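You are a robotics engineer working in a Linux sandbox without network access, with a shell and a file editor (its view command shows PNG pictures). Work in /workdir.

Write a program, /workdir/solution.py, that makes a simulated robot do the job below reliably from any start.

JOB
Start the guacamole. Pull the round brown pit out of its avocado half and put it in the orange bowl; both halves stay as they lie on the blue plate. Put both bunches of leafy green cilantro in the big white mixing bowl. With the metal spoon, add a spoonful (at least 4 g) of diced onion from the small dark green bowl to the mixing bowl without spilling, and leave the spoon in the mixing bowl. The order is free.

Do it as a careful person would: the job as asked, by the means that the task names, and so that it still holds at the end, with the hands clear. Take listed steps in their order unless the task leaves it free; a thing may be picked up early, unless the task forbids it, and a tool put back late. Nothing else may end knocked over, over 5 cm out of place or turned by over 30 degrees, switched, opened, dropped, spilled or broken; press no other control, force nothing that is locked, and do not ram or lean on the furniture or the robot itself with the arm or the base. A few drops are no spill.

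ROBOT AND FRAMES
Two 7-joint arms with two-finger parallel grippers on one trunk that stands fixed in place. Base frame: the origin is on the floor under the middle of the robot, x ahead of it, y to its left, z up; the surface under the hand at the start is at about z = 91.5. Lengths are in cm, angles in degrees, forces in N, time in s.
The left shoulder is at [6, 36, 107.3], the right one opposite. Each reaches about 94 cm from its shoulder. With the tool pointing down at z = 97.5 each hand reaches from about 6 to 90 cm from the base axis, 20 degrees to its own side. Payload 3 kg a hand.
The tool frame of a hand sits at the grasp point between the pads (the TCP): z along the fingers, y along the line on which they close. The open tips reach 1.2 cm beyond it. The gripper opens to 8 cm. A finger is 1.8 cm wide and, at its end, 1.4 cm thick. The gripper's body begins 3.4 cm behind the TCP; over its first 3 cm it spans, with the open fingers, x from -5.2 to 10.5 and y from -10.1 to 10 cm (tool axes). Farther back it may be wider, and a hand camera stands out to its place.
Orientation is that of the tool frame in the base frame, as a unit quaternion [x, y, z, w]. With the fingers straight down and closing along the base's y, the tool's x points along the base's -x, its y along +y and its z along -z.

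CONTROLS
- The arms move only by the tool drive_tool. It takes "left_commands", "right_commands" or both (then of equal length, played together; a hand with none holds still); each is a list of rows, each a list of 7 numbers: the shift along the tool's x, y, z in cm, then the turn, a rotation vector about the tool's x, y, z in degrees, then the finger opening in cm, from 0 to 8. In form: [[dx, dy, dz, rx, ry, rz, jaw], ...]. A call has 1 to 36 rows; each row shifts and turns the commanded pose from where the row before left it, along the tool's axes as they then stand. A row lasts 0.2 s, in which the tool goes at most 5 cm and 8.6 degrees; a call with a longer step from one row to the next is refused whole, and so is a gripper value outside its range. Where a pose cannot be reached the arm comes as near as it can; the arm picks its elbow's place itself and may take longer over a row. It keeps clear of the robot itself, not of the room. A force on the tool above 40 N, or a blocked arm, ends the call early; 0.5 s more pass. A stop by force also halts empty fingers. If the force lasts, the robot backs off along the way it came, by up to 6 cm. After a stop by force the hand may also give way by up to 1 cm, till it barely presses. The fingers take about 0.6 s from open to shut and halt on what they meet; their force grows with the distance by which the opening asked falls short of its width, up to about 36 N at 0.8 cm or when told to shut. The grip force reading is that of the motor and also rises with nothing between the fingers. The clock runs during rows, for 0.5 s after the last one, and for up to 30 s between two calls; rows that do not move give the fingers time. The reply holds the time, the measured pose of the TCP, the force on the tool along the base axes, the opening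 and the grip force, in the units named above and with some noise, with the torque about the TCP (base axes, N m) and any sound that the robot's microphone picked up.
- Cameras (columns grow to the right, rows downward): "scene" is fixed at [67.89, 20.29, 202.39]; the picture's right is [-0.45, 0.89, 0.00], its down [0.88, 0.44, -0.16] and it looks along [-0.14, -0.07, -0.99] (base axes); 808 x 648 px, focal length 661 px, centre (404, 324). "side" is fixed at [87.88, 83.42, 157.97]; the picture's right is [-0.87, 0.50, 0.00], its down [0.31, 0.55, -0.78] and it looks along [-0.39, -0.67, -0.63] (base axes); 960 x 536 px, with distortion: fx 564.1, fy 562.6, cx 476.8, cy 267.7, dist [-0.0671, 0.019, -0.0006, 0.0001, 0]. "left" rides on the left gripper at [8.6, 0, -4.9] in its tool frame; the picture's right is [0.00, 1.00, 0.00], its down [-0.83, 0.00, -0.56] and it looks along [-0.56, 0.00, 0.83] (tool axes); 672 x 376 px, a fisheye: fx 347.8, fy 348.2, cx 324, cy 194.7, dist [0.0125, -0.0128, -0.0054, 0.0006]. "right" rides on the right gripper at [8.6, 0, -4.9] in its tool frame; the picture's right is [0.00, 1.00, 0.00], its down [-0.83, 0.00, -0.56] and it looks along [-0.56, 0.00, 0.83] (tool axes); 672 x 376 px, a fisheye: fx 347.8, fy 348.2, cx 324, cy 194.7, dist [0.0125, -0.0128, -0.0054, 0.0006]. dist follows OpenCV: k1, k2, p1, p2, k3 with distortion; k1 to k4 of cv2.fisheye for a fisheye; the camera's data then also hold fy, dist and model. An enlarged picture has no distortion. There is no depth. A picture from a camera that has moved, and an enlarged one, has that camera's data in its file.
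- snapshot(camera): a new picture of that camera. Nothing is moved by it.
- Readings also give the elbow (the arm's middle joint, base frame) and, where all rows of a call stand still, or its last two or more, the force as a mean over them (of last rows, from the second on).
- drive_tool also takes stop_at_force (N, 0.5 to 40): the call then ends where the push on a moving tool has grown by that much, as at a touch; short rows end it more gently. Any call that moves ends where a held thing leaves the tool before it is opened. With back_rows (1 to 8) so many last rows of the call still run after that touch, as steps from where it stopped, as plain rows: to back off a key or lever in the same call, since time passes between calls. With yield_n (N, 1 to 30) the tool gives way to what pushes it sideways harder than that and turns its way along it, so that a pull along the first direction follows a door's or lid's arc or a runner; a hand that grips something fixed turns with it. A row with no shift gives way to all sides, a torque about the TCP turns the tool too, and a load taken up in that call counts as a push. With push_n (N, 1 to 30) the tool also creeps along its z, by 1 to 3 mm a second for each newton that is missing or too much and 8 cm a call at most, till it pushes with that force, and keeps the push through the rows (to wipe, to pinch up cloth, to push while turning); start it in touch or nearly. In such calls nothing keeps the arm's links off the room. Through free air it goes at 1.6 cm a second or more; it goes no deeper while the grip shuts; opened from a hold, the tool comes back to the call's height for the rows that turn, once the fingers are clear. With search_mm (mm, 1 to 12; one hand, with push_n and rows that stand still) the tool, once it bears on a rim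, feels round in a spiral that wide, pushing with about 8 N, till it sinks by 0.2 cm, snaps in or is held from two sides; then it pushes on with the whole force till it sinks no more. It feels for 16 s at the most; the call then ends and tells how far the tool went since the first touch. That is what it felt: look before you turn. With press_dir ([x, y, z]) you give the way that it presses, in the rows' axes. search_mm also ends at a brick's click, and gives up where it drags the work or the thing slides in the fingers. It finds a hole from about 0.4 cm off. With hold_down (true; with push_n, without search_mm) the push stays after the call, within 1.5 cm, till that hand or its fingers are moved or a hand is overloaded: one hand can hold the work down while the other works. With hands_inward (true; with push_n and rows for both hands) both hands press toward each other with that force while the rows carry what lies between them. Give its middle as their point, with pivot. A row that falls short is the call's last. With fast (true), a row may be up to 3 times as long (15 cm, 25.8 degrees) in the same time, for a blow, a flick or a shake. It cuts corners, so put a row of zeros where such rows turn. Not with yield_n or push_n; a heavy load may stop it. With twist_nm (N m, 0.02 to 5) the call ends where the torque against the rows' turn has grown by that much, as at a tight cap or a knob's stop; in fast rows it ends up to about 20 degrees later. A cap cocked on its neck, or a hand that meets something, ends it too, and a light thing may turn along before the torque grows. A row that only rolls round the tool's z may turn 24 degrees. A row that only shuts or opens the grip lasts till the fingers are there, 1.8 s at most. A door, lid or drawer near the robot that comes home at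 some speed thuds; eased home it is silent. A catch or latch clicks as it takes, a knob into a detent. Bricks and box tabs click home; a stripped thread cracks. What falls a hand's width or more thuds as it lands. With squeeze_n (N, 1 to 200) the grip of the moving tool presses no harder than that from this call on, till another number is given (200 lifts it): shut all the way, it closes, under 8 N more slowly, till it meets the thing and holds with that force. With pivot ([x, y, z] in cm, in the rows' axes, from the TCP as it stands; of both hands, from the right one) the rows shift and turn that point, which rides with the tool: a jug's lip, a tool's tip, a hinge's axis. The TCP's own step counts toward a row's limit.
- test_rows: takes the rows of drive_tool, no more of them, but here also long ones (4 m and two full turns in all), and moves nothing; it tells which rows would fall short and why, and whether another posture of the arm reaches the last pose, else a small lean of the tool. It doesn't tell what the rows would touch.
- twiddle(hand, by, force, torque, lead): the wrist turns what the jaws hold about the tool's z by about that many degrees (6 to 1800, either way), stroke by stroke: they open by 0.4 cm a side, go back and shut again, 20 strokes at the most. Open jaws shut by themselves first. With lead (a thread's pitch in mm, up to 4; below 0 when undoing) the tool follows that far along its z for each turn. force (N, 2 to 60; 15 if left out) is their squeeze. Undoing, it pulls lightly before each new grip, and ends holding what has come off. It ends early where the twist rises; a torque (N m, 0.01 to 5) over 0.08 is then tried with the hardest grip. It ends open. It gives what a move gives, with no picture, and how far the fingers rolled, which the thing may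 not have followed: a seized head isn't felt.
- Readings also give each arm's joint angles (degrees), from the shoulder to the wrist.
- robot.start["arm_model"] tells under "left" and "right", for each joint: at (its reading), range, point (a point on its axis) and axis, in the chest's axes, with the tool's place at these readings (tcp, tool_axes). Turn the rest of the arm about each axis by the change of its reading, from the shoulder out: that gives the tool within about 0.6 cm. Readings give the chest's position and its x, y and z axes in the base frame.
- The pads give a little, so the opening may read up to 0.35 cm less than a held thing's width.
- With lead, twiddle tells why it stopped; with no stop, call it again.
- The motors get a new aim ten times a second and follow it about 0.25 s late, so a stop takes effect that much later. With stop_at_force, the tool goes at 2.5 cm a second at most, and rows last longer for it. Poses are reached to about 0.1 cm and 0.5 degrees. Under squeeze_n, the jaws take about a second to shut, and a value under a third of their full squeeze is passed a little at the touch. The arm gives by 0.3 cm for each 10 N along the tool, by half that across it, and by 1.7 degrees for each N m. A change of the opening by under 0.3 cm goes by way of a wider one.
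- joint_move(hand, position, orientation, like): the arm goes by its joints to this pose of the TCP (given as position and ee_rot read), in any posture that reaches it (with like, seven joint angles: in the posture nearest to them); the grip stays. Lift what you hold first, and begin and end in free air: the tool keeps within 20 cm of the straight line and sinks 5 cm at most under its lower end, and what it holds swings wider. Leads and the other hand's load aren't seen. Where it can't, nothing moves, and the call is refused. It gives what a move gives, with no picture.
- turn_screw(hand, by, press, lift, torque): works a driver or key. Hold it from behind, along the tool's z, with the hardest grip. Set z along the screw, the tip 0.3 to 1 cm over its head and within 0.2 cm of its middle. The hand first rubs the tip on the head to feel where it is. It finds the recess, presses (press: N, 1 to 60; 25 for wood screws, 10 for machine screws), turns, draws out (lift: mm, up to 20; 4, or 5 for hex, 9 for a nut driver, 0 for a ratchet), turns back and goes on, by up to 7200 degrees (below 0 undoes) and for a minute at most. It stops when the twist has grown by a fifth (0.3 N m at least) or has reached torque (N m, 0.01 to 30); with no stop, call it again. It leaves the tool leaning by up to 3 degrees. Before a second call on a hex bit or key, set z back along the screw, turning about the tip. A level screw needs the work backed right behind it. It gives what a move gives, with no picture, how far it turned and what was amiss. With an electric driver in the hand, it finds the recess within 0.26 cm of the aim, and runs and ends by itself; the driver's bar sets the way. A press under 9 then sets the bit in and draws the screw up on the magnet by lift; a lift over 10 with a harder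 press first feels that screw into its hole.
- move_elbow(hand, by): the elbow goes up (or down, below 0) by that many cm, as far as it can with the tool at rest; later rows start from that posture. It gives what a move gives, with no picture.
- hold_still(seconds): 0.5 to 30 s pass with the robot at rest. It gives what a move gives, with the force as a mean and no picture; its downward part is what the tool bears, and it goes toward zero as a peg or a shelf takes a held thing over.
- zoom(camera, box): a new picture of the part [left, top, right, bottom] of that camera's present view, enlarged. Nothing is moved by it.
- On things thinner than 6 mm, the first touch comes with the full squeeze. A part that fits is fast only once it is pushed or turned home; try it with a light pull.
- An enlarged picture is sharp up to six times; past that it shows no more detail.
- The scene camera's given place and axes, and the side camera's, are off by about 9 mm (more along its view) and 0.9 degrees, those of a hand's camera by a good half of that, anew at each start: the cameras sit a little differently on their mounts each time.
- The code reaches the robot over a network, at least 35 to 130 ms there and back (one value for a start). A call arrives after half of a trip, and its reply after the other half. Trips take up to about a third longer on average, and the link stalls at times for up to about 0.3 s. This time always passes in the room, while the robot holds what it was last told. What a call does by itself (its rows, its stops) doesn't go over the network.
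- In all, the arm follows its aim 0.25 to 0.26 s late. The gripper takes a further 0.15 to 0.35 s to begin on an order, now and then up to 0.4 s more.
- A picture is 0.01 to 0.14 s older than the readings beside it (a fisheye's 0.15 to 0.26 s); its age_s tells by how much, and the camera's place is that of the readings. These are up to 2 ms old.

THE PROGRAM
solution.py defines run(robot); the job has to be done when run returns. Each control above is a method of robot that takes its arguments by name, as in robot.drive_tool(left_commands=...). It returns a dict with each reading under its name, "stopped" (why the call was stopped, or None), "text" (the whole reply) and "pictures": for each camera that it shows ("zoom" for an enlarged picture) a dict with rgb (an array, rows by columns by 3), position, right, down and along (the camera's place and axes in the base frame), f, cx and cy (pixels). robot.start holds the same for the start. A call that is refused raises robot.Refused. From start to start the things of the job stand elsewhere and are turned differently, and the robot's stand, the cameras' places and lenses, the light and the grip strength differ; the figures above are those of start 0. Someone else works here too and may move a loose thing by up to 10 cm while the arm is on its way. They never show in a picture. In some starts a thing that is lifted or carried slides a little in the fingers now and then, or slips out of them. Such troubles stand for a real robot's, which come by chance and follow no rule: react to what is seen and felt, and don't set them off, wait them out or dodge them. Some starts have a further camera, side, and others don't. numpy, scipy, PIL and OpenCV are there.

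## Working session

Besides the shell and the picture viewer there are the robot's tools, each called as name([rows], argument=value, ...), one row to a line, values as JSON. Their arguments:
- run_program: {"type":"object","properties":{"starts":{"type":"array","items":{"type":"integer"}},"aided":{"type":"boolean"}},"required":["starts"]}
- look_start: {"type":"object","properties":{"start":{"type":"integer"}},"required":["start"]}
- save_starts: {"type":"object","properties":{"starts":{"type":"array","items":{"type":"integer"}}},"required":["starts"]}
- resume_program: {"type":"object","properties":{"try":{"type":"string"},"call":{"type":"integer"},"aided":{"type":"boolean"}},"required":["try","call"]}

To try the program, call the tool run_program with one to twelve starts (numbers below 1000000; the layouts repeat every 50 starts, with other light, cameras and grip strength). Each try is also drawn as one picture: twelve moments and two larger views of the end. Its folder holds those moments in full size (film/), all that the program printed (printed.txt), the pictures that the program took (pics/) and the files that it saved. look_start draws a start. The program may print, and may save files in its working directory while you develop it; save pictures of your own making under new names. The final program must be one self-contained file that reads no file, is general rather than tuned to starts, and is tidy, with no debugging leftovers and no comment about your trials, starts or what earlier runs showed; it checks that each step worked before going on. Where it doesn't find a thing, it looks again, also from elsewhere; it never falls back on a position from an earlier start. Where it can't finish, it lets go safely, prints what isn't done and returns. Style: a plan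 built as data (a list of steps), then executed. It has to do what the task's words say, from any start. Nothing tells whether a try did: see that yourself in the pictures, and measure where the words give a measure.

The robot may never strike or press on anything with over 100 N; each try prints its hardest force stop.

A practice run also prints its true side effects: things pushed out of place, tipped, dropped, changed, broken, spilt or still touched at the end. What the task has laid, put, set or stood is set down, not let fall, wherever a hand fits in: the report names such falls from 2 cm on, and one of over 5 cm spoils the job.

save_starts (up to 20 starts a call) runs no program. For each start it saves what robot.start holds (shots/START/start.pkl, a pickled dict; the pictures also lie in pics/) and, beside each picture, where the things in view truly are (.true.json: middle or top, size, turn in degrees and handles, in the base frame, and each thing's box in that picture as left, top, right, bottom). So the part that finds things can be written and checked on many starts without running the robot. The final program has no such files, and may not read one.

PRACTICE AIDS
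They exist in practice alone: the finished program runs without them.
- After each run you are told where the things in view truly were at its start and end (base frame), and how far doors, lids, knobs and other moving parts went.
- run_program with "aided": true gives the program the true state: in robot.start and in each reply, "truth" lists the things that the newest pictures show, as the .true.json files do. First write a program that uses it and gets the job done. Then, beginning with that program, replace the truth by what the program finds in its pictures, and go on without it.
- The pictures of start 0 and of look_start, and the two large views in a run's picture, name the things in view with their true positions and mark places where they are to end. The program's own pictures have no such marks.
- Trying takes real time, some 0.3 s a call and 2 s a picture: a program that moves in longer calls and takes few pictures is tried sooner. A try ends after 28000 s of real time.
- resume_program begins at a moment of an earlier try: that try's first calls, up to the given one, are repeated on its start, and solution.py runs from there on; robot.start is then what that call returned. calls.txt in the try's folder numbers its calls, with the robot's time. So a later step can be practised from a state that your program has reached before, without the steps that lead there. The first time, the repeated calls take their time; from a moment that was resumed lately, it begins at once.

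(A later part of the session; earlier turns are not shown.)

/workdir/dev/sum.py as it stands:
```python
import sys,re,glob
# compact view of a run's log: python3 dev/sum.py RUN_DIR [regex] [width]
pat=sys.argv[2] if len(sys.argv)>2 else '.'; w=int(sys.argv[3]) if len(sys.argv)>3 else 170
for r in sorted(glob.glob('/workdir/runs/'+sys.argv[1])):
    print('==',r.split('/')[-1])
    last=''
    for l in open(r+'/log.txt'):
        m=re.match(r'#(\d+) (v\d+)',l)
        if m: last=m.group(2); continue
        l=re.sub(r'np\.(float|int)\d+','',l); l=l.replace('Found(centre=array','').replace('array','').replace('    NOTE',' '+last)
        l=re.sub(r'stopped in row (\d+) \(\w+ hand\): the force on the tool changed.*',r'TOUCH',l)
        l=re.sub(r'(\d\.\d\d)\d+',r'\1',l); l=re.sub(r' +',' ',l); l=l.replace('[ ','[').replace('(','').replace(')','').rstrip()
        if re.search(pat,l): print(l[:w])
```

```bash
cd /workdir && for s in 46 60 92; do cat runs/045_start$s/printed.txt; done; python3 dev/sum.py '045_start*' 'pressed|grip Seat|grip None|turn|room|grip<grip_spoon' 170 | cut -c1-130
```

```text
Trouble with the first bunch of cilantro in the mixing bowl: the fingers don't get down beside the cilantro.
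Trouble with the second bunch of cilantro in the mixing bowl: the right hand stopped in row 6 (right hand): the held thing left the tool; the commanded pose is now the measured one.
Every step is done and checked.
Trouble with a spoonful of onion and the spoon in the mixing bowl: the left hand stopped in row 7 (left hand): the held thing left the tool; the commanded pose is now the measured one.
Every step is done and checked.
Trouble with a spoonful of onion and the spoon in the mixing bowl: the spoon isn't firm in the fingers.
Every step is done and checked.
== 045_start46
 v14 room -2.36 []
 v14 turn 446.09, 172, 1.19 []
#48 97.7 move<rise<travel<turn_spoon<take_spoon [42.6 14.09 109.34] w 3.04 F [-1.1, 0.0, 0.5] [-13 -30 29 145 54 68 73]
#49 104.7 travel<turn_spoon<take_spoon [42.67 10.67 104.68] w 3.04 F [-0.5, 0.5, 0.2] [9 -18 25 140 9 57 -66]
#50 106.2 travel<descend_on_spoon<grip_spoon<turn_spoon<take_spoon [42.74 10.66 97.58] w 3.04 F [0.3, -0.5, 0.0] [8 -10 26 145 7 4
#51 107.2 settle<descend_on_spoon<grip_spoon<turn_spoon<take_spoon [42.73 10.66 97.71] w 3.04 F [-0.8, -0.2, 0.4] [8 -11 26 145 6 
#52 111.2 move<lower<descend_on_spoon<grip_spoon<turn_spoon<take_spoon [42.79 10.72 93.81] w 3.04 F [0.4, 0.2, 0.3] [8 -6 27 147 4
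#53 112.3 grip<grip_spoon<turn_spoon<take_spoon [42.78 10.72 93.81] w 0.56 F [0.6, 0.7, -0.2] [8 -6 27 147 4 38 -62]
#54 113.1 grip<grip_spoon<turn_spoon<take_spoon [42.78 10.72 93.81] w 0.56 F [0.3, -0.7, -0.6] [8 -6 27 147 4 38 -62]
#55 114.7 move<turn_spoon<take_spoon [42.81 10.64 95.74] w 0.56 F [0.4, 0.9, -1.1] [8 -8 27 146 5 42 -63]
#56 116.2 move<rise<travel<turn_spoon<take_spoon [42.78 10.56 101.05] w 0.56 F [-0.3, -0.1, 0.2] [6 -14 28 142 8 50 -66]
#57 122.8 travel<turn_spoon<take_spoon [42.85 12.32 96.9 ] w 0.55 F [-0.2, 0.7, 0.1] [-22 -17 56 146 19 46 96]
#58 126.0 move<lower<turn_spoon<take_spoon [43.03 12.21 93.89] w 0.55 F [0.9, 0.7, 1.4] [-25 -11 59 147 15 40 100]
#59 127.2 open<turn_spoon<take_spoon [42.98 12.19 93.88] w 3.06 F [-0.3, 0.2, 0.2] [-25 -12 59 147 15 39 100]
 v15 pressed 0.89 []
 v16 room 2.0 []
#72 157.8 grip<grip_spoon<take_spoon [41.97 8.44 93.4 ] w 0.85 F [0.1, 0.1, 0.3] [7 10 42 130 -36 70 -32]
#73 158.6 grip<grip_spoon<take_spoon [41.97 8.44 93.4 ] w 0.85 F [0.2, -0.7, -0.3] [7 10 42 130 -36 70 -32]
 v17 grip Seatslide=-0.10, sag=-0.00, across=-0.05, roll=-3.03 [[-0.1 , -0.01, -0.05, -3.03], 0.75]
 v22 grip Seatslide=-0.38, sag=6.45, across=0.01, roll=1.12 [[-0.38, 6.45, 0.02, 1.12], 0.74]
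 v27 grip Seatslide=-0.90, sag=16.53, across=-0.02, roll=2.35 [[-0.9 , 16.53, -0.02, 2.36], 0.68]
== 045_start57
 v15 room -0.60 []
 v15 turn 110.68, -12, 1.2 []
#51 97.0 move<rise<travel<turn_spoon<take_spoon [41.92 6.05 109.46] w 2.99 F [0.0, -0.5, 0.3] [16 6 31 106 -16 101 -19]
#52 100.0 travel<turn_spoon<take_spoon [40.52 9.46 104.69] w 2.99 F [-0.1, 0.4, -0.4] [12 -20 25 141 10 57 -40]
#53 101.5 travel<descend_on_spoon<grip_spoon<turn_spoon<take_spoon [40.56 9.54 97.8 ] w 2.99 F [-0.7, 0.3, -0.2] [12 -13 26 147 8 
#54 102.4 settle<descend_on_spoon<grip_spoon<turn_spoon<take_spoon [40.68 9.37 97.69] w 2.99 F [0.3, -0.2, 0.2] [11 -12 26 146 8 4
#55 106.4 move<lower<descend_on_spoon<grip_spoon<turn_spoon<take_spoon [40.72 9.23 93.58] w 2.99 F [0.1, -0.9, 0.3] [11 -7 27 148 
#56 107.5 grip<grip_spoon<turn_spoon<take_spoon [40.73 9.23 93.59] w 0.53 F [1.0, -0.4, -0.1] [11 -7 27 148 5 38 -35]
#57 108.3 grip<grip_spoon<turn_spoon<take_spoon [40.73 9.23 93.59] w 0.53 F [0.5, 0.3, 0.2] [11 -7 27 148 5 38 -35]
#58 109.8 move<turn_spoon<take_spoon [40.65 9.28 95.55] w 0.53 F [0.6, -0.5, -0.7] [11 -10 27 147 6 41 -36]
#59 111.3 travel<turn_spoon<take_spoon [40.78 9.32 96.55] w 0.53 F [0.4, 0.0, -0.6] [13 -11 25 147 7 43 -48]
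#60 114.5 move<lower<turn_spoon<take_spoon [40.84 9.27 93.76] w 0.53 F [-0.9, -0.5, 0.3] [12 -7 26 148 5 38 -47]
#61 115.6 open<turn_spoon<take_spoon [40.85 9.27 93.76] w 2.98 F [0.2, 0.2, -0.4] [12 -7 26 148 5 38 -47]
 v16 pressed 0.87 []
 v17 room 1.40 []
#74 141.7 grip<grip_spoon<take_spoon [41.43 5.6 93.08] w 0.87 F [0.2, -0.6, -0.2] [16 17 34 120 -26 80 -17]
#75 142.4 grip<grip_spoon<take_spoon [41.43 5.6 93.08] w 0.87 F [-0.6, 0.3, 0.6] [16 17 34 120 -26 80 -17]
 v18 grip Seatslide=0.08, sag=0.82, across=-0.10, roll=0.26 [[0.09, 0.83, -0.1 , 0.26], 0.80]
 v23 grip Seatslide=-0.02, sag=3.48, across=-0.03, roll=1.95 [[-0.02, 3.49, -0.04, 1.96], 0.75]
== 045_start60
 v14 room -1.49 []
 v14 turn 84.39, -16, 0.97 []
#47 91.8 move<rise<travel<turn_spoon<take_spoon [48.94 11.02 109.41] w 2.95 F [1.2, -0.2, 0.5] [0 2 42 113 -29 88 -47]
#48 94.7 travel<turn_spoon<take_spoon [48.49 14.42 104.77] w 2.95 F [0.1, 0.0, 0.4] [-5 -12 31 134 8 57 -75]
#49 96.3 travel<descend_on_spoon<grip_spoon<turn_spoon<take_spoon [48.54 14.3 97.89] w 2.95 F [1.0, 0.5, -0.3] [-5 -5 32 139 4 46 
#50 97.2 settle<descend_on_spoon<grip_spoon<turn_spoon<take_spoon [48.48 14.56 97.68] w 2.95 F [-0.1, -0.6, -0.4] [-5 -6 32 139 4 
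#51 101.2 move<lower<descend_on_spoon<grip_spoon<turn_spoon<take_spoon [48.48 14.65 93.47] w 2.95 F [0.1, 0.2, 0.7] [-5 0 32 141 0
#52 102.3 grip<grip_spoon<turn_spoon<take_spoon [48.49 14.65 93.48] w 0.58 F [-0.5, 0.2, -0.4] [-5 0 32 141 0 39 -68]
#53 103.0 grip<grip_spoon<turn_spoon<take_spoon [48.49 14.65 93.48] w 0.58 F [0.1, 0.1, -0.2] [-5 0 32 141 0 39 -68]
#54 104.6 move<turn_spoon<take_spoon [48.48 14.66 95.5 ] w 0.58 F [0.0, -0.4, -0.7] [-5 -3 32 140 2 42 -70]
#55 106.1 move<rise<travel<turn_spoon<take_spoon [48.43 14.66 100.86] w 0.58 F [-0.5, 0.3, -0.3] [-4 -9 30 138 6 50 -73]
#56 108.5 travel<turn_spoon<take_spoon [48.69 14.66 96.39] w 0.58 F [0.8, -0.1, -0.2] [-3 -4 29 140 2 43 -86]
#57 111.6 move<lower<turn_spoon<take_spoon [48.62 14.65 93.56] w 0.58 F [0.0, -0.4, -0.5] [-3 0 29 141 0 39 -84]
#58 112.8 open<turn_spoon<take_spoon [48.64 14.65 93.55] w 2.98 F [0.8, -0.3, 0.2] [-3 0 29 141 0 39 -84]
 v15 pressed 0.85 []
 v16 room 1.44 []
#71 139.0 grip<grip_spoon<take_spoon [47.26 10.97 93.15] w 0.92 F [-0.6, 0.1, -0.7] [-1 12 43 130 -45 66 -40]
#72 139.8 grip<grip_spoon<take_spoon [47.26 10.97 93.15] w 0.92 F [0.5, 0.2, 0.5] [-1 12 43 130 -45 66 -40]
 v19 room 2.0 []
 v19 pressed 0.85 []
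 v20 room 2.0 []
#93 189.0 grip<grip_spoon<take_spoon [47.24 9.87 93.21] w 0.91 F [-0.8, 0.5, -0.1] [8 12 35 128 -43 66 -39]
#94 189.8 grip<grip_spoon<take_spoon [47.24 9.87 93.21] w 0.91 F [-0.4, -0.1, 0.3] [8 12 35 128 -43 66 -39]
 v21 grip Seatslide=-0.33, sag=4.42, across=-0.07, roll=-0.00 [[-0.34, 4.42, -0.07, -0. ], 0.69]
 v26 grip Seatslide=-0.29, sag=17.89, across=-0.02, roll=2.87 [[-0.29, 17.9 , -0.02, 2.87], 0.65]
== 045_start70
 v13 room -5.2 []
 v13 turn 177.40, -180, 1.32 []
#45 92.4 move<rise<travel<turn_spoon<take_spoon [55.17 11.75 109.55] w 3.03 F [-0.7, -0.3, 0.2] [5 23 21 84 6 106 24]
#46 95.3 travel<turn_spoon<take_spoon [51.23 11.76 104.83] w 3.03 F [0.7, 0.8, 0.1] [6 -5 22 128 2 57 24]
#47 96.9 travel<descend_on_spoon<grip_spoon<turn_spoon<take_spoon [51.3 11.54 97.79] w 3.03 F [0.9, 0.4, 0.9] [6 1 23 132 -1 46 26
#48 97.8 settle<descend_on_spoon<grip_spoon<turn_spoon<take_spoon [51.39 11.6 97.66] w 3.03 F [0.4, -0.6, -0.3] [6 2 23 132 -1 47 
#49 101.8 move<lower<descend_on_spoon<grip_spoon<turn_spoon<take_spoon [51.32 11.65 93.62] w 3.03 F [0.4, 0.2, 0.2] [6 6 22 133 -4
#50 102.9 grip<grip_spoon<turn_spoon<take_spoon [51.32 11.64 93.63] w 0.55 F [0.8, 0.0, 0.0] [6 6 22 133 -4 41 28]
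#51 103.7 grip<grip_spoon<turn_spoon<take_spoon [51.32 11.64 93.63] w 0.55 F [0.0, 0.1, -0.8] [6 6 22 133 -4 41 28]
#52 105.2 move<turn_spoon<take_spoon [51.32 11.6 95.65] w 0.55 F [0.3, 0.6, 0.0] [6 4 22 133 -2 44 27]
#53 106.8 move<rise<travel<turn_spoon<take_spoon [51.23 11.65 100.88] w 0.55 F [-0.1, -0.4, -0.7] [6 -2 22 130 0 52 25]
#54 113.5 travel<turn_spoon<take_spoon [53.03 11.54 96.76] w 0.55 F [0.0, 0.1, -0.5] [7 5 20 129 -2 46 -154]
#55 116.7 move<lower<turn_spoon<take_spoon [52.9 11.48 93.81] w 0.55 F [0.8, 0.0, 0.2] [8 8 20 130 -4 42 -152]
#56 117.6 open<turn_spoon<take_spoon [52.9 11.47 93.82] w 2.94 F [0.2, -1.2, 1.0] [8 8 20 130 -4 42 -152]
 v14 pressed 0.84 []
 v15 room 2.0 []
#69 143.7 grip<grip_spoon<take_spoon [48.82 11.84 93.31] w 0.86 F [0.1, -0.3, 0.8] [-60 -20 87 153 -45 -4 -103]
#70 144.4 grip<grip_spoon<take_spoon [48.82 11.84 93.31] w 0.86 F [0.0, -0.8, 0.4] [-60 -20 87 153 -45 -4 -103]
 v16 grip Seatslide=0.00, sag=3.36, across=-0.03, roll=0.65 [[0.01, 3.37, -0.04, 0.66], 0.77]
 v21 grip Seatslide=-0.35, sag=3.79, across=-0.05, roll=1.43 [[-0.36, 3.79, -0.05, 1.43], 0.75]
 v26 grip Seatslide=-0.31, sag=7.70, across=-0.04, roll=1.35 [[-0.31, 7.71, -0.04, 1.36], 0.72]
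 v31 grip Seatslide=-0.37, sag=9.28, across=0.01, roll=2.32 [[-0.37, 9.28, 0.02, 2.33], 0.71]
== 045_start75
 v15 room -0.97 []
 v15 turn 238.15, -180, 1.32 []
#50 102.5 move<rise<travel<turn_spoon<take_spoon [42.27 24.12 109.53] w 3.01 F [0.4, -0.8, -1.1] [-29 -24 28 137 39 89 44]
#51 105.4 travel<turn_spoon<take_spoon [40.35 21.03 104.64] w 3.01 F [0.6, 0.8, -1.5] [-26 -42 46 150 31 66 56]
#52 107.0 travel<descend_on_spoon<grip_spoon<turn_spoon<take_spoon [40.26 20.93 97.65] w 3.01 F [0.4, -0.4, 0.0] [-28 -35 54 155 3
#53 108.0 settle<descend_on_spoon<grip_spoon<turn_spoon<take_spoon [40.34 21.06 97.65] w 3.01 F [-0.1, 0.4, -0.2] [-28 -35 54 155 
#54 112.0 move<lower<descend_on_spoon<grip_spoon<turn_spoon<take_spoon [40.39 21.13 93.52] w 3.01 F [0.3, 0.7, -0.1] [-31 -28 59 1
#55 113.2 grip<grip_spoon<turn_spoon<take_spoon [40.39 21.14 93.52] w 0.59 F [-0.1, 0.3, 0.3] [-30 -28 58 158 36 44 55]
#56 114.0 grip<grip_spoon<turn_spoon<take_spoon [40.39 21.14 93.52] w 0.59 F [0.3, 0.1, 0.8] [-30 -28 58 158 36 44 55]
#57 115.6 move<turn_spoon<take_spoon [40.38 21.12 95.51] w 0.59 F [-0.5, 0.9, -1.7] [-29 -32 56 157 36 48 55]
#58 117.2 move<rise<travel<turn_spoon<take_spoon [40.36 21.11 100.92] w 0.59 F [-0.2, 0.6, -0.5] [-27 -39 50 153 34 59 55]
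#59 124.0 travel<turn_spoon<take_spoon [41.17 22.52 96.64] w 0.59 F [0.2, -0.1, -0.6] [6 -21 16 158 9 43 -107]
#60 127.2 move<lower<turn_spoon<take_spoon [41.23 22.46 93.78] w 0.59 F [0.4, 0.7, -1.4] [6 -17 17 159 8 38 -106]
#61 128.4 open<turn_spoon<take_spoon [41.24 22.45 93.79] w 2.98 F [0.4, -0.3, 0.3] [6 -17 17 159 8 38 -106]
 v16 pressed 0.90 []
 v17 room 2.0 []
#74 155.1 grip<grip_spoon<take_spoon [39.45 19.53 93.23] w 0.86 F [0.4, 0.3, -0.2] [-14 -21 54 158 -28 41 -62]
#75 155.8 grip<grip_spoon<take_spoon [39.45 19.53 93.23] w 0.86 F [-0.4, 0.2, 0.7] [-14 -21 54 158 -28 41 -62]
 v18 grip Seatslide=-0.25, sag=-0.31, across=-0.07, roll=0.83 [[-0.26, -0.31, -0.08, 0.83], 0.72]
 v23 grip Seatslide=-0.10, sag=-0.35, across=-0.06, roll=0.82 [[-0.11, -0.36, -0.07, 0.83], 0.75]
== 045_start76
 v15 room -5.17 []
 v15 turn 117.55, -166, -0.62 []
#49 100.3 move<rise<travel<turn_spoon<take_spoon [47.84 13.3 109.52] w 2.97 F [-0.3, -0.4, 0.3] [-7 8 45 106 -19 101 -21]
#50 103.3 travel<turn_spoon<take_spoon [46.17 16.62 104.69] w 2.97 F [0.4, -0.2, -0.1] [-8 -19 33 140 12 57 -46]
#51 104.9 travel<descend_on_spoon<grip_spoon<turn_spoon<take_spoon [46.09 16.62 97.67] w 2.97 F [-0.6, 0.3, -0.3] [-9 -12 35 145 1
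#52 105.9 settle<descend_on_spoon<grip_spoon<turn_spoon<take_spoon [46.23 16.62 97.72] w 2.97 F [0.3, -0.6, 0.0] [-9 -11 35 144 10
#53 109.9 move<lower<descend_on_spoon<grip_spoon<turn_spoon<take_spoon [46.24 16.66 93.67] w 2.97 F [-0.4, 0.0, 0.2] [-10 -6 36 14
#54 111.1 grip<grip_spoon<turn_spoon<take_spoon [46.25 16.65 93.68] w 0.54 F [0.4, -0.6, -0.5] [-10 -6 36 146 6 38 -41]
#55 111.9 grip<grip_spoon<turn_spoon<take_spoon [46.25 16.65 93.68] w 0.54 F [-0.2, -0.3, 0.3] [-10 -6 36 146 6 38 -41]
#56 113.5 move<turn_spoon<take_spoon [46.21 16.6 95.74] w 0.54 F [0.6, -0.7, -0.1] [-9 -9 35 146 8 42 -42]
#57 115.1 move<rise<travel<turn_spoon<take_spoon [46.26 16.67 101.12] w 0.54 F [-0.2, 0.6, -0.6] [-10 -16 35 142 12 52 -46]
#58 121.7 travel<turn_spoon<take_spoon [47.18 15.28 96.66] w 0.54 F [0.2, -0.7, -1.0] [11 -6 15 142 3 44 -204]
#59 125.0 move<lower<turn_spoon<take_spoon [47.15 15.25 93.74] w 0.54 F [0.1, 0.3, -0.7] [11 -3 15 144 2 39 -203]
#60 126.0 open<turn_spoon<take_spoon [47.16 15.26 93.74] w 2.95 F [0.3, -0.6, -0.7] [11 -3 15 144 2 39 -203]
 v16 pressed 0.90 []
 v17 room -0.19 []
#74 162.6 grip<grip_spoon<take_spoon [44.5 17.8 93.1] w 0.22 F [0.0, 0.4, 1.1] [-46 -32 71 157 95 47 68]
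#75 163.4 grip<grip_spoon<take_spoon [44.49 17.8 93.1 ] w 0.22 F [0.2, -0.4, 2.1] [-46 -32 71 157 95 47 68]
#76 164.5 open<grip<grip_spoon<take_spoon [44.46 17.82 93.03] w 3.02 F [-0.2, 0.3, -0.7] [-46 -32 71 157 95 47 68] stopped in row 
 v21 room -0.11 []
 v21 turn 322.48, 4, 0.44 []
#88 194.6 move<rise<travel<turn_spoon<take_spoon [44.17 17.52 109.57] w 3.02 F [0.4, -0.1, -0.4] [36 -38 -13 163 -9 19 -181]
#89 197.6 travel<turn_spoon<take_spoon [47.41 15.16 104.76] w 3.02 F [-0.1, 0.6, -0.2] [41 -13 -14 136 -4 56 -188]
#90 199.2 travel<descend_on_spoon<grip_spoon<turn_spoon<take_spoon [47.22 15.2 97.76] w 3.02 F [-0.3, -0.4, -0.9] [41 -7 -14 142 -
#91 200.2 settle<descend_on_spoon<grip_spoon<turn_spoon<take_spoon [47.31 15.1 97.67] w 3.02 F [0.3, 0.0, -1.0] [41 -7 -14 142 -2 
#92 204.2 move<lower<descend_on_spoon<grip_spoon<turn_spoon<take_spoon [47.38 15.01 93.57] w 3.02 F [0.5, 0.1, 0.0] [41 -2 -14 143
#93 205.4 grip<grip_spoon<turn_spoon<take_spoon [47.37 15.02 93.57] w 0.55 F [-0.4, -0.3, 0.1] [41 -2 -14 143 0 39 -190]
#94 206.3 grip<grip_spoon<turn_spoon<take_spoon [47.37 15.02 93.57] w 0.55 F [-0.4, 0.2, -0.4] [41 -2 -14 143 0 39 -190]
#95 207.9 move<turn_spoon<take_spoon [47.39 15.05 95.58] w 0.55 F [0.2, -0.1, -1.1] [41 -4 -14 142 -1 42 -190]
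#96 209.1 travel<turn_spoon<take_spoon [47.4 15.14 96.61] w 0.55 F [-0.2, -0.5, -0.1] [40 -6 -14 142 -2 44 -186]
#97 212.3 move<lower<turn_spoon<take_spoon [47.37 15.06 93.65] w 0.55 F [-0.3, 0.4, -0.3] [40 -2 -14 143 -1 39 -186]
#98 213.6 open<turn_spoon<take_spoon [47.36 15.08 93.65] w 2.97 F [0.4, -0.3, -0.8] [40 -2 -14 143 -1 39 -186]
 v22 pressed 0.88 []
 v23 room 0.06 []
#111 241.1 grip<grip_spoon<take_spoon [44.3 17.22 93.24] w 0.89 F [0.5, 0.2, 0.7] [32 -6 -10 169 -13 -18 -176]
#112 241.9 grip<grip_spoon<take_spoon [44.3 17.22 93.24] w 0.89 F [0.7, 0.5, -0.3] [32 -6 -10 169 -13 -18 -176]
 v25 grip Seatslide=-0.58, sag=23.48, across=0.03, roll=4.04 [[-0.59, 23.49, 0.03, 4.05], 0.58]
 v29 room 2.0 []
 v29 pressed 0.75 []
 v30 room 2.0 []
#141 312.1 grip<grip_spoon<take_spoon [42.92 24.72 93.22] w 0.87 F [0.4, 0.7, 1.3] [-14 -20 33 165 -62 17 -74]
#142 312.9 grip<grip_spoon<take_spoon [42.92 24.72 93.22] w 0.87 F [-0.3, -0.3, 0.1] [-14 -20 33 165 -62 17 -74]
 v31 grip None [[-2.43, -0.08, 0.16, 14.73], 0.23]
 v35 room 2.0 []
 v35 pressed 0.76 []
 v36 room 2.0 []
#172 392.2 grip<grip_spoon<take_spoon [43.46 25.1 93.14] w 0.91 F [-0.1, -0.1, 0.1] [9 -14 -1 161 -103 8 -66]
#173 393.0 grip<grip_spoon<take_spoon [43.46 25.1 93.14] w 0.91 F [0.6, 0.5, -0.5] [9 -14 -1 161 -103 8 -66]
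 v37 grip Seatslide=-0.15, sag=-0.53, across=-0.02, roll=-3.13 [[-0.16, -0.53, -0.02, -3.14], 0.71]
 v40 grip Seatslide=0.06, sag=6.24, across=0.00, roll=-5.55 [[0.06, 6.25, 0. , -5.55], 0.67]
 v43 grip Seatslide=0.13, sag=21.59, across=-0.02, roll=1.21 [[0.13, 21.59, -0.02, 1.22], 0.65]
== 045_start79
 v15 room -0.17 []
 v15 turn 468.95, -2, 0.21 []
#50 102.6 move<rise<travel<turn_spoon<take_spoon [44.12 7.4 109.42] w 3.01 F [0.0, 0.2, -0.8] [5 -26 26 146 55 42 100]
#51 109.6 travel<turn_spoon<take_spoon [45.37 3.21 104.68] w 3.01 F [-0.3, -0.1, -0.2] [15 -5 24 128 2 57 -33]
#52 111.2 travel<descend_on_spoon<grip_spoon<turn_spoon<take_spoon [45.39 3.18 97.69] w 3.01 F [-0.3, 0.0, 1.1] [15 1 24 132 -1 47
#53 112.1 settle<descend_on_spoon<grip_spoon<turn_spoon<take_spoon [45.39 3.09 97.68] w 3.01 F [-0.1, -0.1, 0.0] [15 1 24 132 0 46
#54 116.0 move<lower<descend_on_spoon<grip_spoon<turn_spoon<take_spoon [45.34 3.17 93.67] w 3.01 F [-0.3, 0.0, 0.1] [16 6 24 134 -
#55 117.2 grip<grip_spoon<turn_spoon<take_spoon [45.35 3.18 93.68] w 0.52 F [0.7, 0.3, 0.3] [16 6 24 134 -3 40 -29]
#56 117.9 grip<grip_spoon<turn_spoon<take_spoon [45.35 3.18 93.68] w 0.52 F [-0.2, 0.2, -0.9] [16 6 24 134 -3 40 -29]
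#57 119.5 move<turn_spoon<take_spoon [45.41 3.15 95.73] w 0.52 F [-0.7, 0.0, -0.1] [15 3 24 133 -2 43 -30]
#58 120.6 travel<turn_spoon<take_spoon [45.35 3.18 96.66] w 0.52 F [0.9, -0.3, -0.4] [15 2 24 133 -1 45 -33]
#59 123.8 move<lower<turn_spoon<take_spoon [45.33 3.17 93.78] w 0.52 F [0.9, 0.5, -0.5] [16 5 24 134 -3 41 -31]
#60 125.1 open<turn_spoon<take_spoon [45.33 3.17 93.78] w 3.05 F [0.1, 0.6, -0.2] [16 5 24 134 -3 41 -31]
 v16 pressed 0.88 []
 v17 room 0.48 []
#73 155.4 grip<grip_spoon<take_spoon [44.12 7.11 93.08] w 0.89 F [-0.2, 1.1, 0.0] [10 -2 28 148 80 21 70]
#74 156.2 grip<grip_spoon<take_spoon [44.12 7.11 93.08] w 0.89 F [0.3, -0.1, -0.4] [10 -2 28 148 80 21 70]
 v18 grip Seatslide=-0.02, sag=-0.99, across=0.02, roll=3.97 [[-0.02, -1. , 0.03, 3.98], 0.75]
 v23 grip Seatslide=0.01, sag=-0.85, across=-0.01, roll=3.24 [[0.01, -0.85, -0.02, 3.24], 0.75]
== 045_start80
 v15 room -3.34 []
 v15 turn 84.85, 180, 1.32 []
#49 96.4 move<rise<travel<turn_spoon<take_spoon [48.49 12.62 109.56] w 2.98 F [0.5, -0.1, 0.1] [-1 -1 41 116 -28 86 -48]
#50 99.4 travel<turn_spoon<take_spoon [48.82 16.29 104.53] w 2.98 F [-0.2, 0.3, -0.1] [-5 -13 28 135 7 56 -76]
#51 100.9 travel<descend_on_spoon<grip_spoon<turn_spoon<take_spoon [48.73 16.42 97.63] w 2.98 F [-0.2, 0.7, 0.3] [-5 -6 29 140 4 4
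#52 101.9 settle<descend_on_spoon<grip_spoon<turn_spoon<take_spoon [48.93 16.3 97.76] w 2.98 F [-0.8, -0.5, 0.1] [-5 -6 29 140 4 4
#53 105.8 move<lower<descend_on_spoon<grip_spoon<turn_spoon<take_spoon [48.98 16.28 93.75] w 2.98 F [-0.8, 0.1, 0.1] [-5 -1 30 142
#54 107.0 grip<grip_spoon<turn_spoon<take_spoon [48.95 16.3 93.74] w 0.54 F [0.7, -0.3, -0.6] [-5 -1 30 142 1 39 -71]
#55 107.7 grip<grip_spoon<turn_spoon<take_spoon [48.95 16.29 93.74] w 0.54 F [-0.4, 0.5, 0.1] [-5 -1 30 142 1 39 -71]
#56 109.3 move<turn_spoon<take_spoon [48.96 16.29 95.7 ] w 0.54 F [0.1, -0.5, -0.1] [-5 -4 29 141 3 42 -73]
#57 110.8 move<rise<travel<turn_spoon<take_spoon [48.96 16.33 101. ] w 0.54 F [-0.6, 1.3, -0.4] [-4 -9 28 138 6 51 -75]
#58 117.8 travel<turn_spoon<take_spoon [48.9 14.63 96.74] w 0.54 F [-0.3, 0.3, 0.1] [-23 -5 49 139 6 44 107]
#59 121.0 move<lower<turn_spoon<take_spoon [48.83 14.7 93.82] w 0.54 F [1.0, 0.1, -1.0] [-23 0 50 140 0 40 111]
#60 122.3 open<turn_spoon<take_spoon [48.83 14.7 93.83] w 2.97 F [0.8, -0.1, -0.1] [-23 0 50 140 0 40 111]
 v16 pressed 0.91 []
 v17 room 1.45 []
#73 148.7 grip<grip_spoon<take_spoon [49.25 18.26 93.12] w 0.85 F [-0.3, 0.1, -0.1] [-13 0 27 143 54 45 57]
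#74 149.4 grip<grip_spoon<take_spoon [49.25 18.26 93.12] w 0.85 F [-0.4, 0.7, 0.5] [-13 0 27 143 54 45 57]
 v18 grip Seatslide=-0.21, sag=-1.21, across=-0.06, roll=-2.10 [[-0.22, -1.21, -0.07, -2.1 ], 0.74]
 v23 grip Seatslide=-0.12, sag=-1.13, across=-0.06, roll=-1.14 [[-0.12, -1.14, -0.06, -1.15], 0.73]
== 045_start86
 v16 room -1.69 []
 v16 turn 244.99, -180, 1.31 []
#52 103.2 move<rise<travel<turn_spoon<take_spoon [43.1 13.23 109.44] w 3.04 F [-0.1, 0.3, -0.2] [-3 -20 19 137 43 74 64]
#53 106.2 travel<turn_spoon<take_spoon [41.53 9.84 104.61] w 3.04 F [-0.4, 0.4, 1.2] [-5 -21 39 140 16 58 89]
#54 107.7 travel<descend_on_spoon<grip_spoon<turn_spoon<take_spoon [41.6 9.86 97.63] w 3.04 F [1.1, -0.5, 0.1] [-6 -14 43 145 13 4
#55 108.7 settle<descend_on_spoon<grip_spoon<turn_spoon<take_spoon [41.55 9.72 97.67] w 3.04 F [0.1, 0.5, 0.1] [-6 -14 43 145 13 4
#56 112.7 move<lower<descend_on_spoon<grip_spoon<turn_spoon<take_spoon [41.54 9.68 93.74] w 3.04 F [-0.1, -0.2, -0.2] [-8 -8 45 14
#57 114.0 grip<grip_spoon<turn_spoon<take_spoon [41.55 9.68 93.75] w 0.53 F [0.6, -0.1, 0.4] [-8 -8 45 147 9 38 95]
#58 114.8 grip<grip_spoon<turn_spoon<take_spoon [41.55 9.68 93.75] w 0.53 F [0.3, 0.4, 0.1] [-8 -8 45 147 9 38 95]
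#59 116.3 move<turn_spoon<take_spoon [41.54 9.66 95.69] w 0.53 F [-0.3, -0.4, 0.1] [-7 -11 44 146 11 42 93]
#60 117.9 move<rise<travel<turn_spoon<take_spoon [41.56 9.64 100.99] w 0.53 F [-0.6, 1.2, -0.8] [-5 -18 41 143 15 51 90]
#61 124.7 travel<turn_spoon<take_spoon [42.26 11.22 96.66] w 0.53 F [0.0, -0.3, -1.0] [20 -10 15 147 4 43 -84]
#62 127.9 move<lower<turn_spoon<take_spoon [42.28 11.14 93.82] w 0.53 F [-0.1, -0.2, -0.2] [20 -6 15 148 3 38 -83]
#63 129.1 open<turn_spoon<take_spoon [42.27 11.15 93.81] w 2.96 F [0.0, 0.7, -0.2] [20 -6 15 148 3 38 -83]
 v17 pressed 0.85 []
 v18 room 1.92 []
#76 155.6 grip<grip_spoon<take_spoon [40.64 7.72 93.13] w 0.86 F [0.6, -0.8, -0.7] [16 5 34 136 -39 63 -40]
#77 156.4 grip<grip_spoon<take_spoon [40.64 7.72 93.13] w 0.86 F [-0.7, -0.7, 0.3] [16 5 34 136 -39 63 -40]
 v19 grip Seatslide=-0.13, sag=-1.38, across=-0.02, roll=-3.75 [[-0.14, -1.38, -0.02, -3.76], 0.72]
 v24 grip Seatslide=-0.07, sag=-1.73, across=-0.00, roll=-2.95 [[-0.08, -1.73, -0.01, -2.96], 0.73]
== 045_start87
 v15 room -1.64 []
 v15 turn 89.49, -16, 0.87 []
#49 95.3 move<rise<travel<turn_spoon<take_spoon [48.05 10.07 109.51] w 3.02 F [-1.0, 0.2, 0.7] [-2 4 45 111 -28 92 -42]
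#50 98.4 travel<turn_spoon<take_spoon [48.1 13.92 104.75] w 3.02 F [-0.5, 0.2, 0.1] [-6 -13 33 134 8 57 -70]
#51 100.0 travel<descend_on_spoon<grip_spoon<turn_spoon<take_spoon [48.15 13.91 97.59] w 3.02 F [-0.2, 1.0, 0.0] [-7 -6 34 139 4 4
#52 100.9 settle<descend_on_spoon<grip_spoon<turn_spoon<take_spoon [48.13 13.9 97.73] w 3.02 F [0.2, -0.4, -1.0] [-7 -6 34 139 5 4
#53 104.9 move<lower<descend_on_spoon<grip_spoon<turn_spoon<take_spoon [48.11 13.82 93.77] w 3.02 F [1.0, -0.4, -1.1] [-7 0 34 141
#54 106.0 grip<grip_spoon<turn_spoon<take_spoon [48.11 13.82 93.77] w 0.54 F [-0.1, -0.5, -0.7] [-7 0 34 141 0 39 -63]
#55 106.9 grip<grip_spoon<turn_spoon<take_spoon [48.11 13.82 93.77] w 0.54 F [-0.3, 0.4, 0.2] [-7 0 34 141 0 39 -63]
#56 108.4 move<turn_spoon<take_spoon [48.11 13.84 95.74] w 0.54 F [-0.8, -0.5, -0.3] [-6 -3 34 140 3 42 -65]
#57 110.0 move<rise<travel<turn_spoon<take_spoon [48.1 13.76 101.11] w 0.54 F [0.1, 0.1, -1.4] [-6 -9 33 137 7 51 -68]
#58 112.4 travel<turn_spoon<take_spoon [48.28 13.87 96.76] w 0.54 F [-0.4, -0.2, -1.3] [-4 -4 32 140 3 44 -81]
#59 115.5 move<lower<turn_spoon<take_spoon [48.35 13.76 93.9 ] w 0.54 F [0.6, -0.1, -0.2] [-4 0 32 140 0 40 -79]
#60 116.7 open<turn_spoon<take_spoon [48.35 13.76 93.9 ] w 3.07 F [0.1, -0.3, -0.1] [-4 0 32 140 0 40 -79]
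 v16 pressed 0.87 []
 v17 room 1.41 []
#73 143.2 grip<grip_spoon<take_spoon [47.3 10.22 93.17] w 0.85 F [0.5, 0.0, -1.2] [-3 15 47 127 -45 69 -36]
#74 143.9 grip<grip_spoon<take_spoon [47.3 10.22 93.17] w 0.85 F [0.3, -0.8, 0.2] [-3 15 47 127 -45 69 -36]
 v18 grip Seatslide=-0.24, sag=-0.89, across=0.07, roll=1.19 [[-0.25, -0.9 , 0.07, 1.2 ], 0.70]
 v23 grip Seatslide=-0.17, sag=-0.44, across=0.05, roll=0.59 [[-0.17, -0.44, 0.06, 0.6 ], 0.70]
== 045_start88
 v15 room -1.10 []
 v15 turn 110.54, -14, 1.09 []
#50 97.4 move<rise<travel<turn_spoon<take_spoon [46.26 5.41 109.61] w 3.02 F [0.3, 0.3, -0.5] [1 17 49 98 -23 105 -17]
#51 100.4 travel<turn_spoon<take_spoon [45. 8.85 104.75] w 3.02 F [-0.1, -0.6, -0.5] [-10 -15 43 134 12 57 -44]
#52 102.0 travel<descend_on_spoon<grip_spoon<turn_spoon<take_spoon [44.95 8.73 97.76] w 3.02 F [0.3, 0.2, -0.7] [-10 -7 46 139 7 4
#53 103.0 settle<descend_on_spoon<grip_spoon<turn_spoon<take_spoon [45.26 9.02 97.69] w 3.02 F [0.0, 0.1, 0.3] [-11 -7 45 139 7 45
#54 106.9 move<lower<descend_on_spoon<grip_spoon<turn_spoon<take_spoon [45.35 9.02 93.7 ] w 3.02 F [0.0, -0.6, -0.5] [-11 0 46 141
#55 108.1 grip<grip_spoon<turn_spoon<take_spoon [45.35 9.02 93.72] w 0.57 F [0.0, -0.2, -0.7] [-11 0 46 141 0 39 -35]
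#56 108.9 grip<grip_spoon<turn_spoon<take_spoon [45.35 9.02 93.72] w 0.57 F [-0.2, -0.7, 0.7] [-11 0 46 141 0 39 -35]
#57 110.4 move<turn_spoon<take_spoon [45.31 8.93 95.63] w 0.57 F [0.6, 0.9, -1.4] [-11 -3 45 140 4 42 -37]
#58 112.0 travel<turn_spoon<take_spoon [45.58 9.07 96.62] w 0.57 F [0.4, 0.0, -0.8] [-10 -4 44 140 5 44 -53]
#59 115.2 move<lower<turn_spoon<take_spoon [45.61 9.06 93.73] w 0.57 F [-0.1, -0.7, 0.4] [-10 0 44 141 0 39 -49]
#60 116.4 open<turn_spoon<take_spoon [45.61 9.07 93.73] w 3.06 F [0.6, -0.1, 0.2] [-10 0 44 141 0 39 -49]
 v16 pressed 0.87 []
 v17 room 1.26 []
#73 143.2 grip<grip_spoon<take_spoon [45.92 5.45 93.12] w 0.84 F [0.5, -0.3, -0.3] [1 27 48 113 -37 85 -16]
#74 144.0 grip<grip_spoon<take_spoon [45.92 5.45 93.12] w 0.84 F [0.3, -0.1, 0.7] [1 27 48 113 -37 85 -16]
 v18 grip Seatslide=-0.24, sag=-1.69, across=-0.03, roll=-0.67 [[-0.24, -1.7 , -0.04, -0.67], 0.73]
 v23 grip Seatslide=-0.21, sag=-2.37, across=-0.05, roll=0.31 [[-0.22, -2.37, -0.06, 0.31], 0.72]
== 045_start92
 v15 room 2.0 []
 v15 pressed 0.85 []
 v16 room 2.0 []
#59 118.9 grip<grip_spoon<take_spoon [42.57 26.58 93.13] w 0.9 F [-0.1, 0.3, 0.2] [-26 -20 35 162 74 44 57]
#60 119.6 grip<grip_spoon<take_spoon [42.57 26.58 93.13] w 0.9 F [0.5, -0.3, 0.3] [-26 -20 35 162 74 44 57]
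 v17 grip Seatslide=0.06, sag=-1.33, across=-0.06, roll=-10.01 [[0.07, -1.34, -0.07, -10.02], 0.71]
 v21 room 2.0 []
 v21 pressed 0.90 []
 v22 room 2.0 []
#92 210.1 grip<grip_spoon<take_spoon [42.65 26.26 93.21] w 0.87 F [0.3, 0.3, 0.2] [-7 -17 16 162 69 39 59]
#93 210.8 grip<grip_spoon<take_spoon [42.65 26.26 93.21] w 0.87 F [-0.5, -0.5, 0.6] [-7 -17 16 162 69 39 59]
 v23 grip Seatslide=-0.20, sag=0.15, across=-0.12, roll=-1.68 [[-0.2 , 0.16, -0.13, -1.69], 0.74]
 v28 grip Seatslide=-0.16, sag=-0.29, across=-0.14, roll=-0.55 [[-0.17, -0.3 , -0.14, -0.56], 0.72]
```

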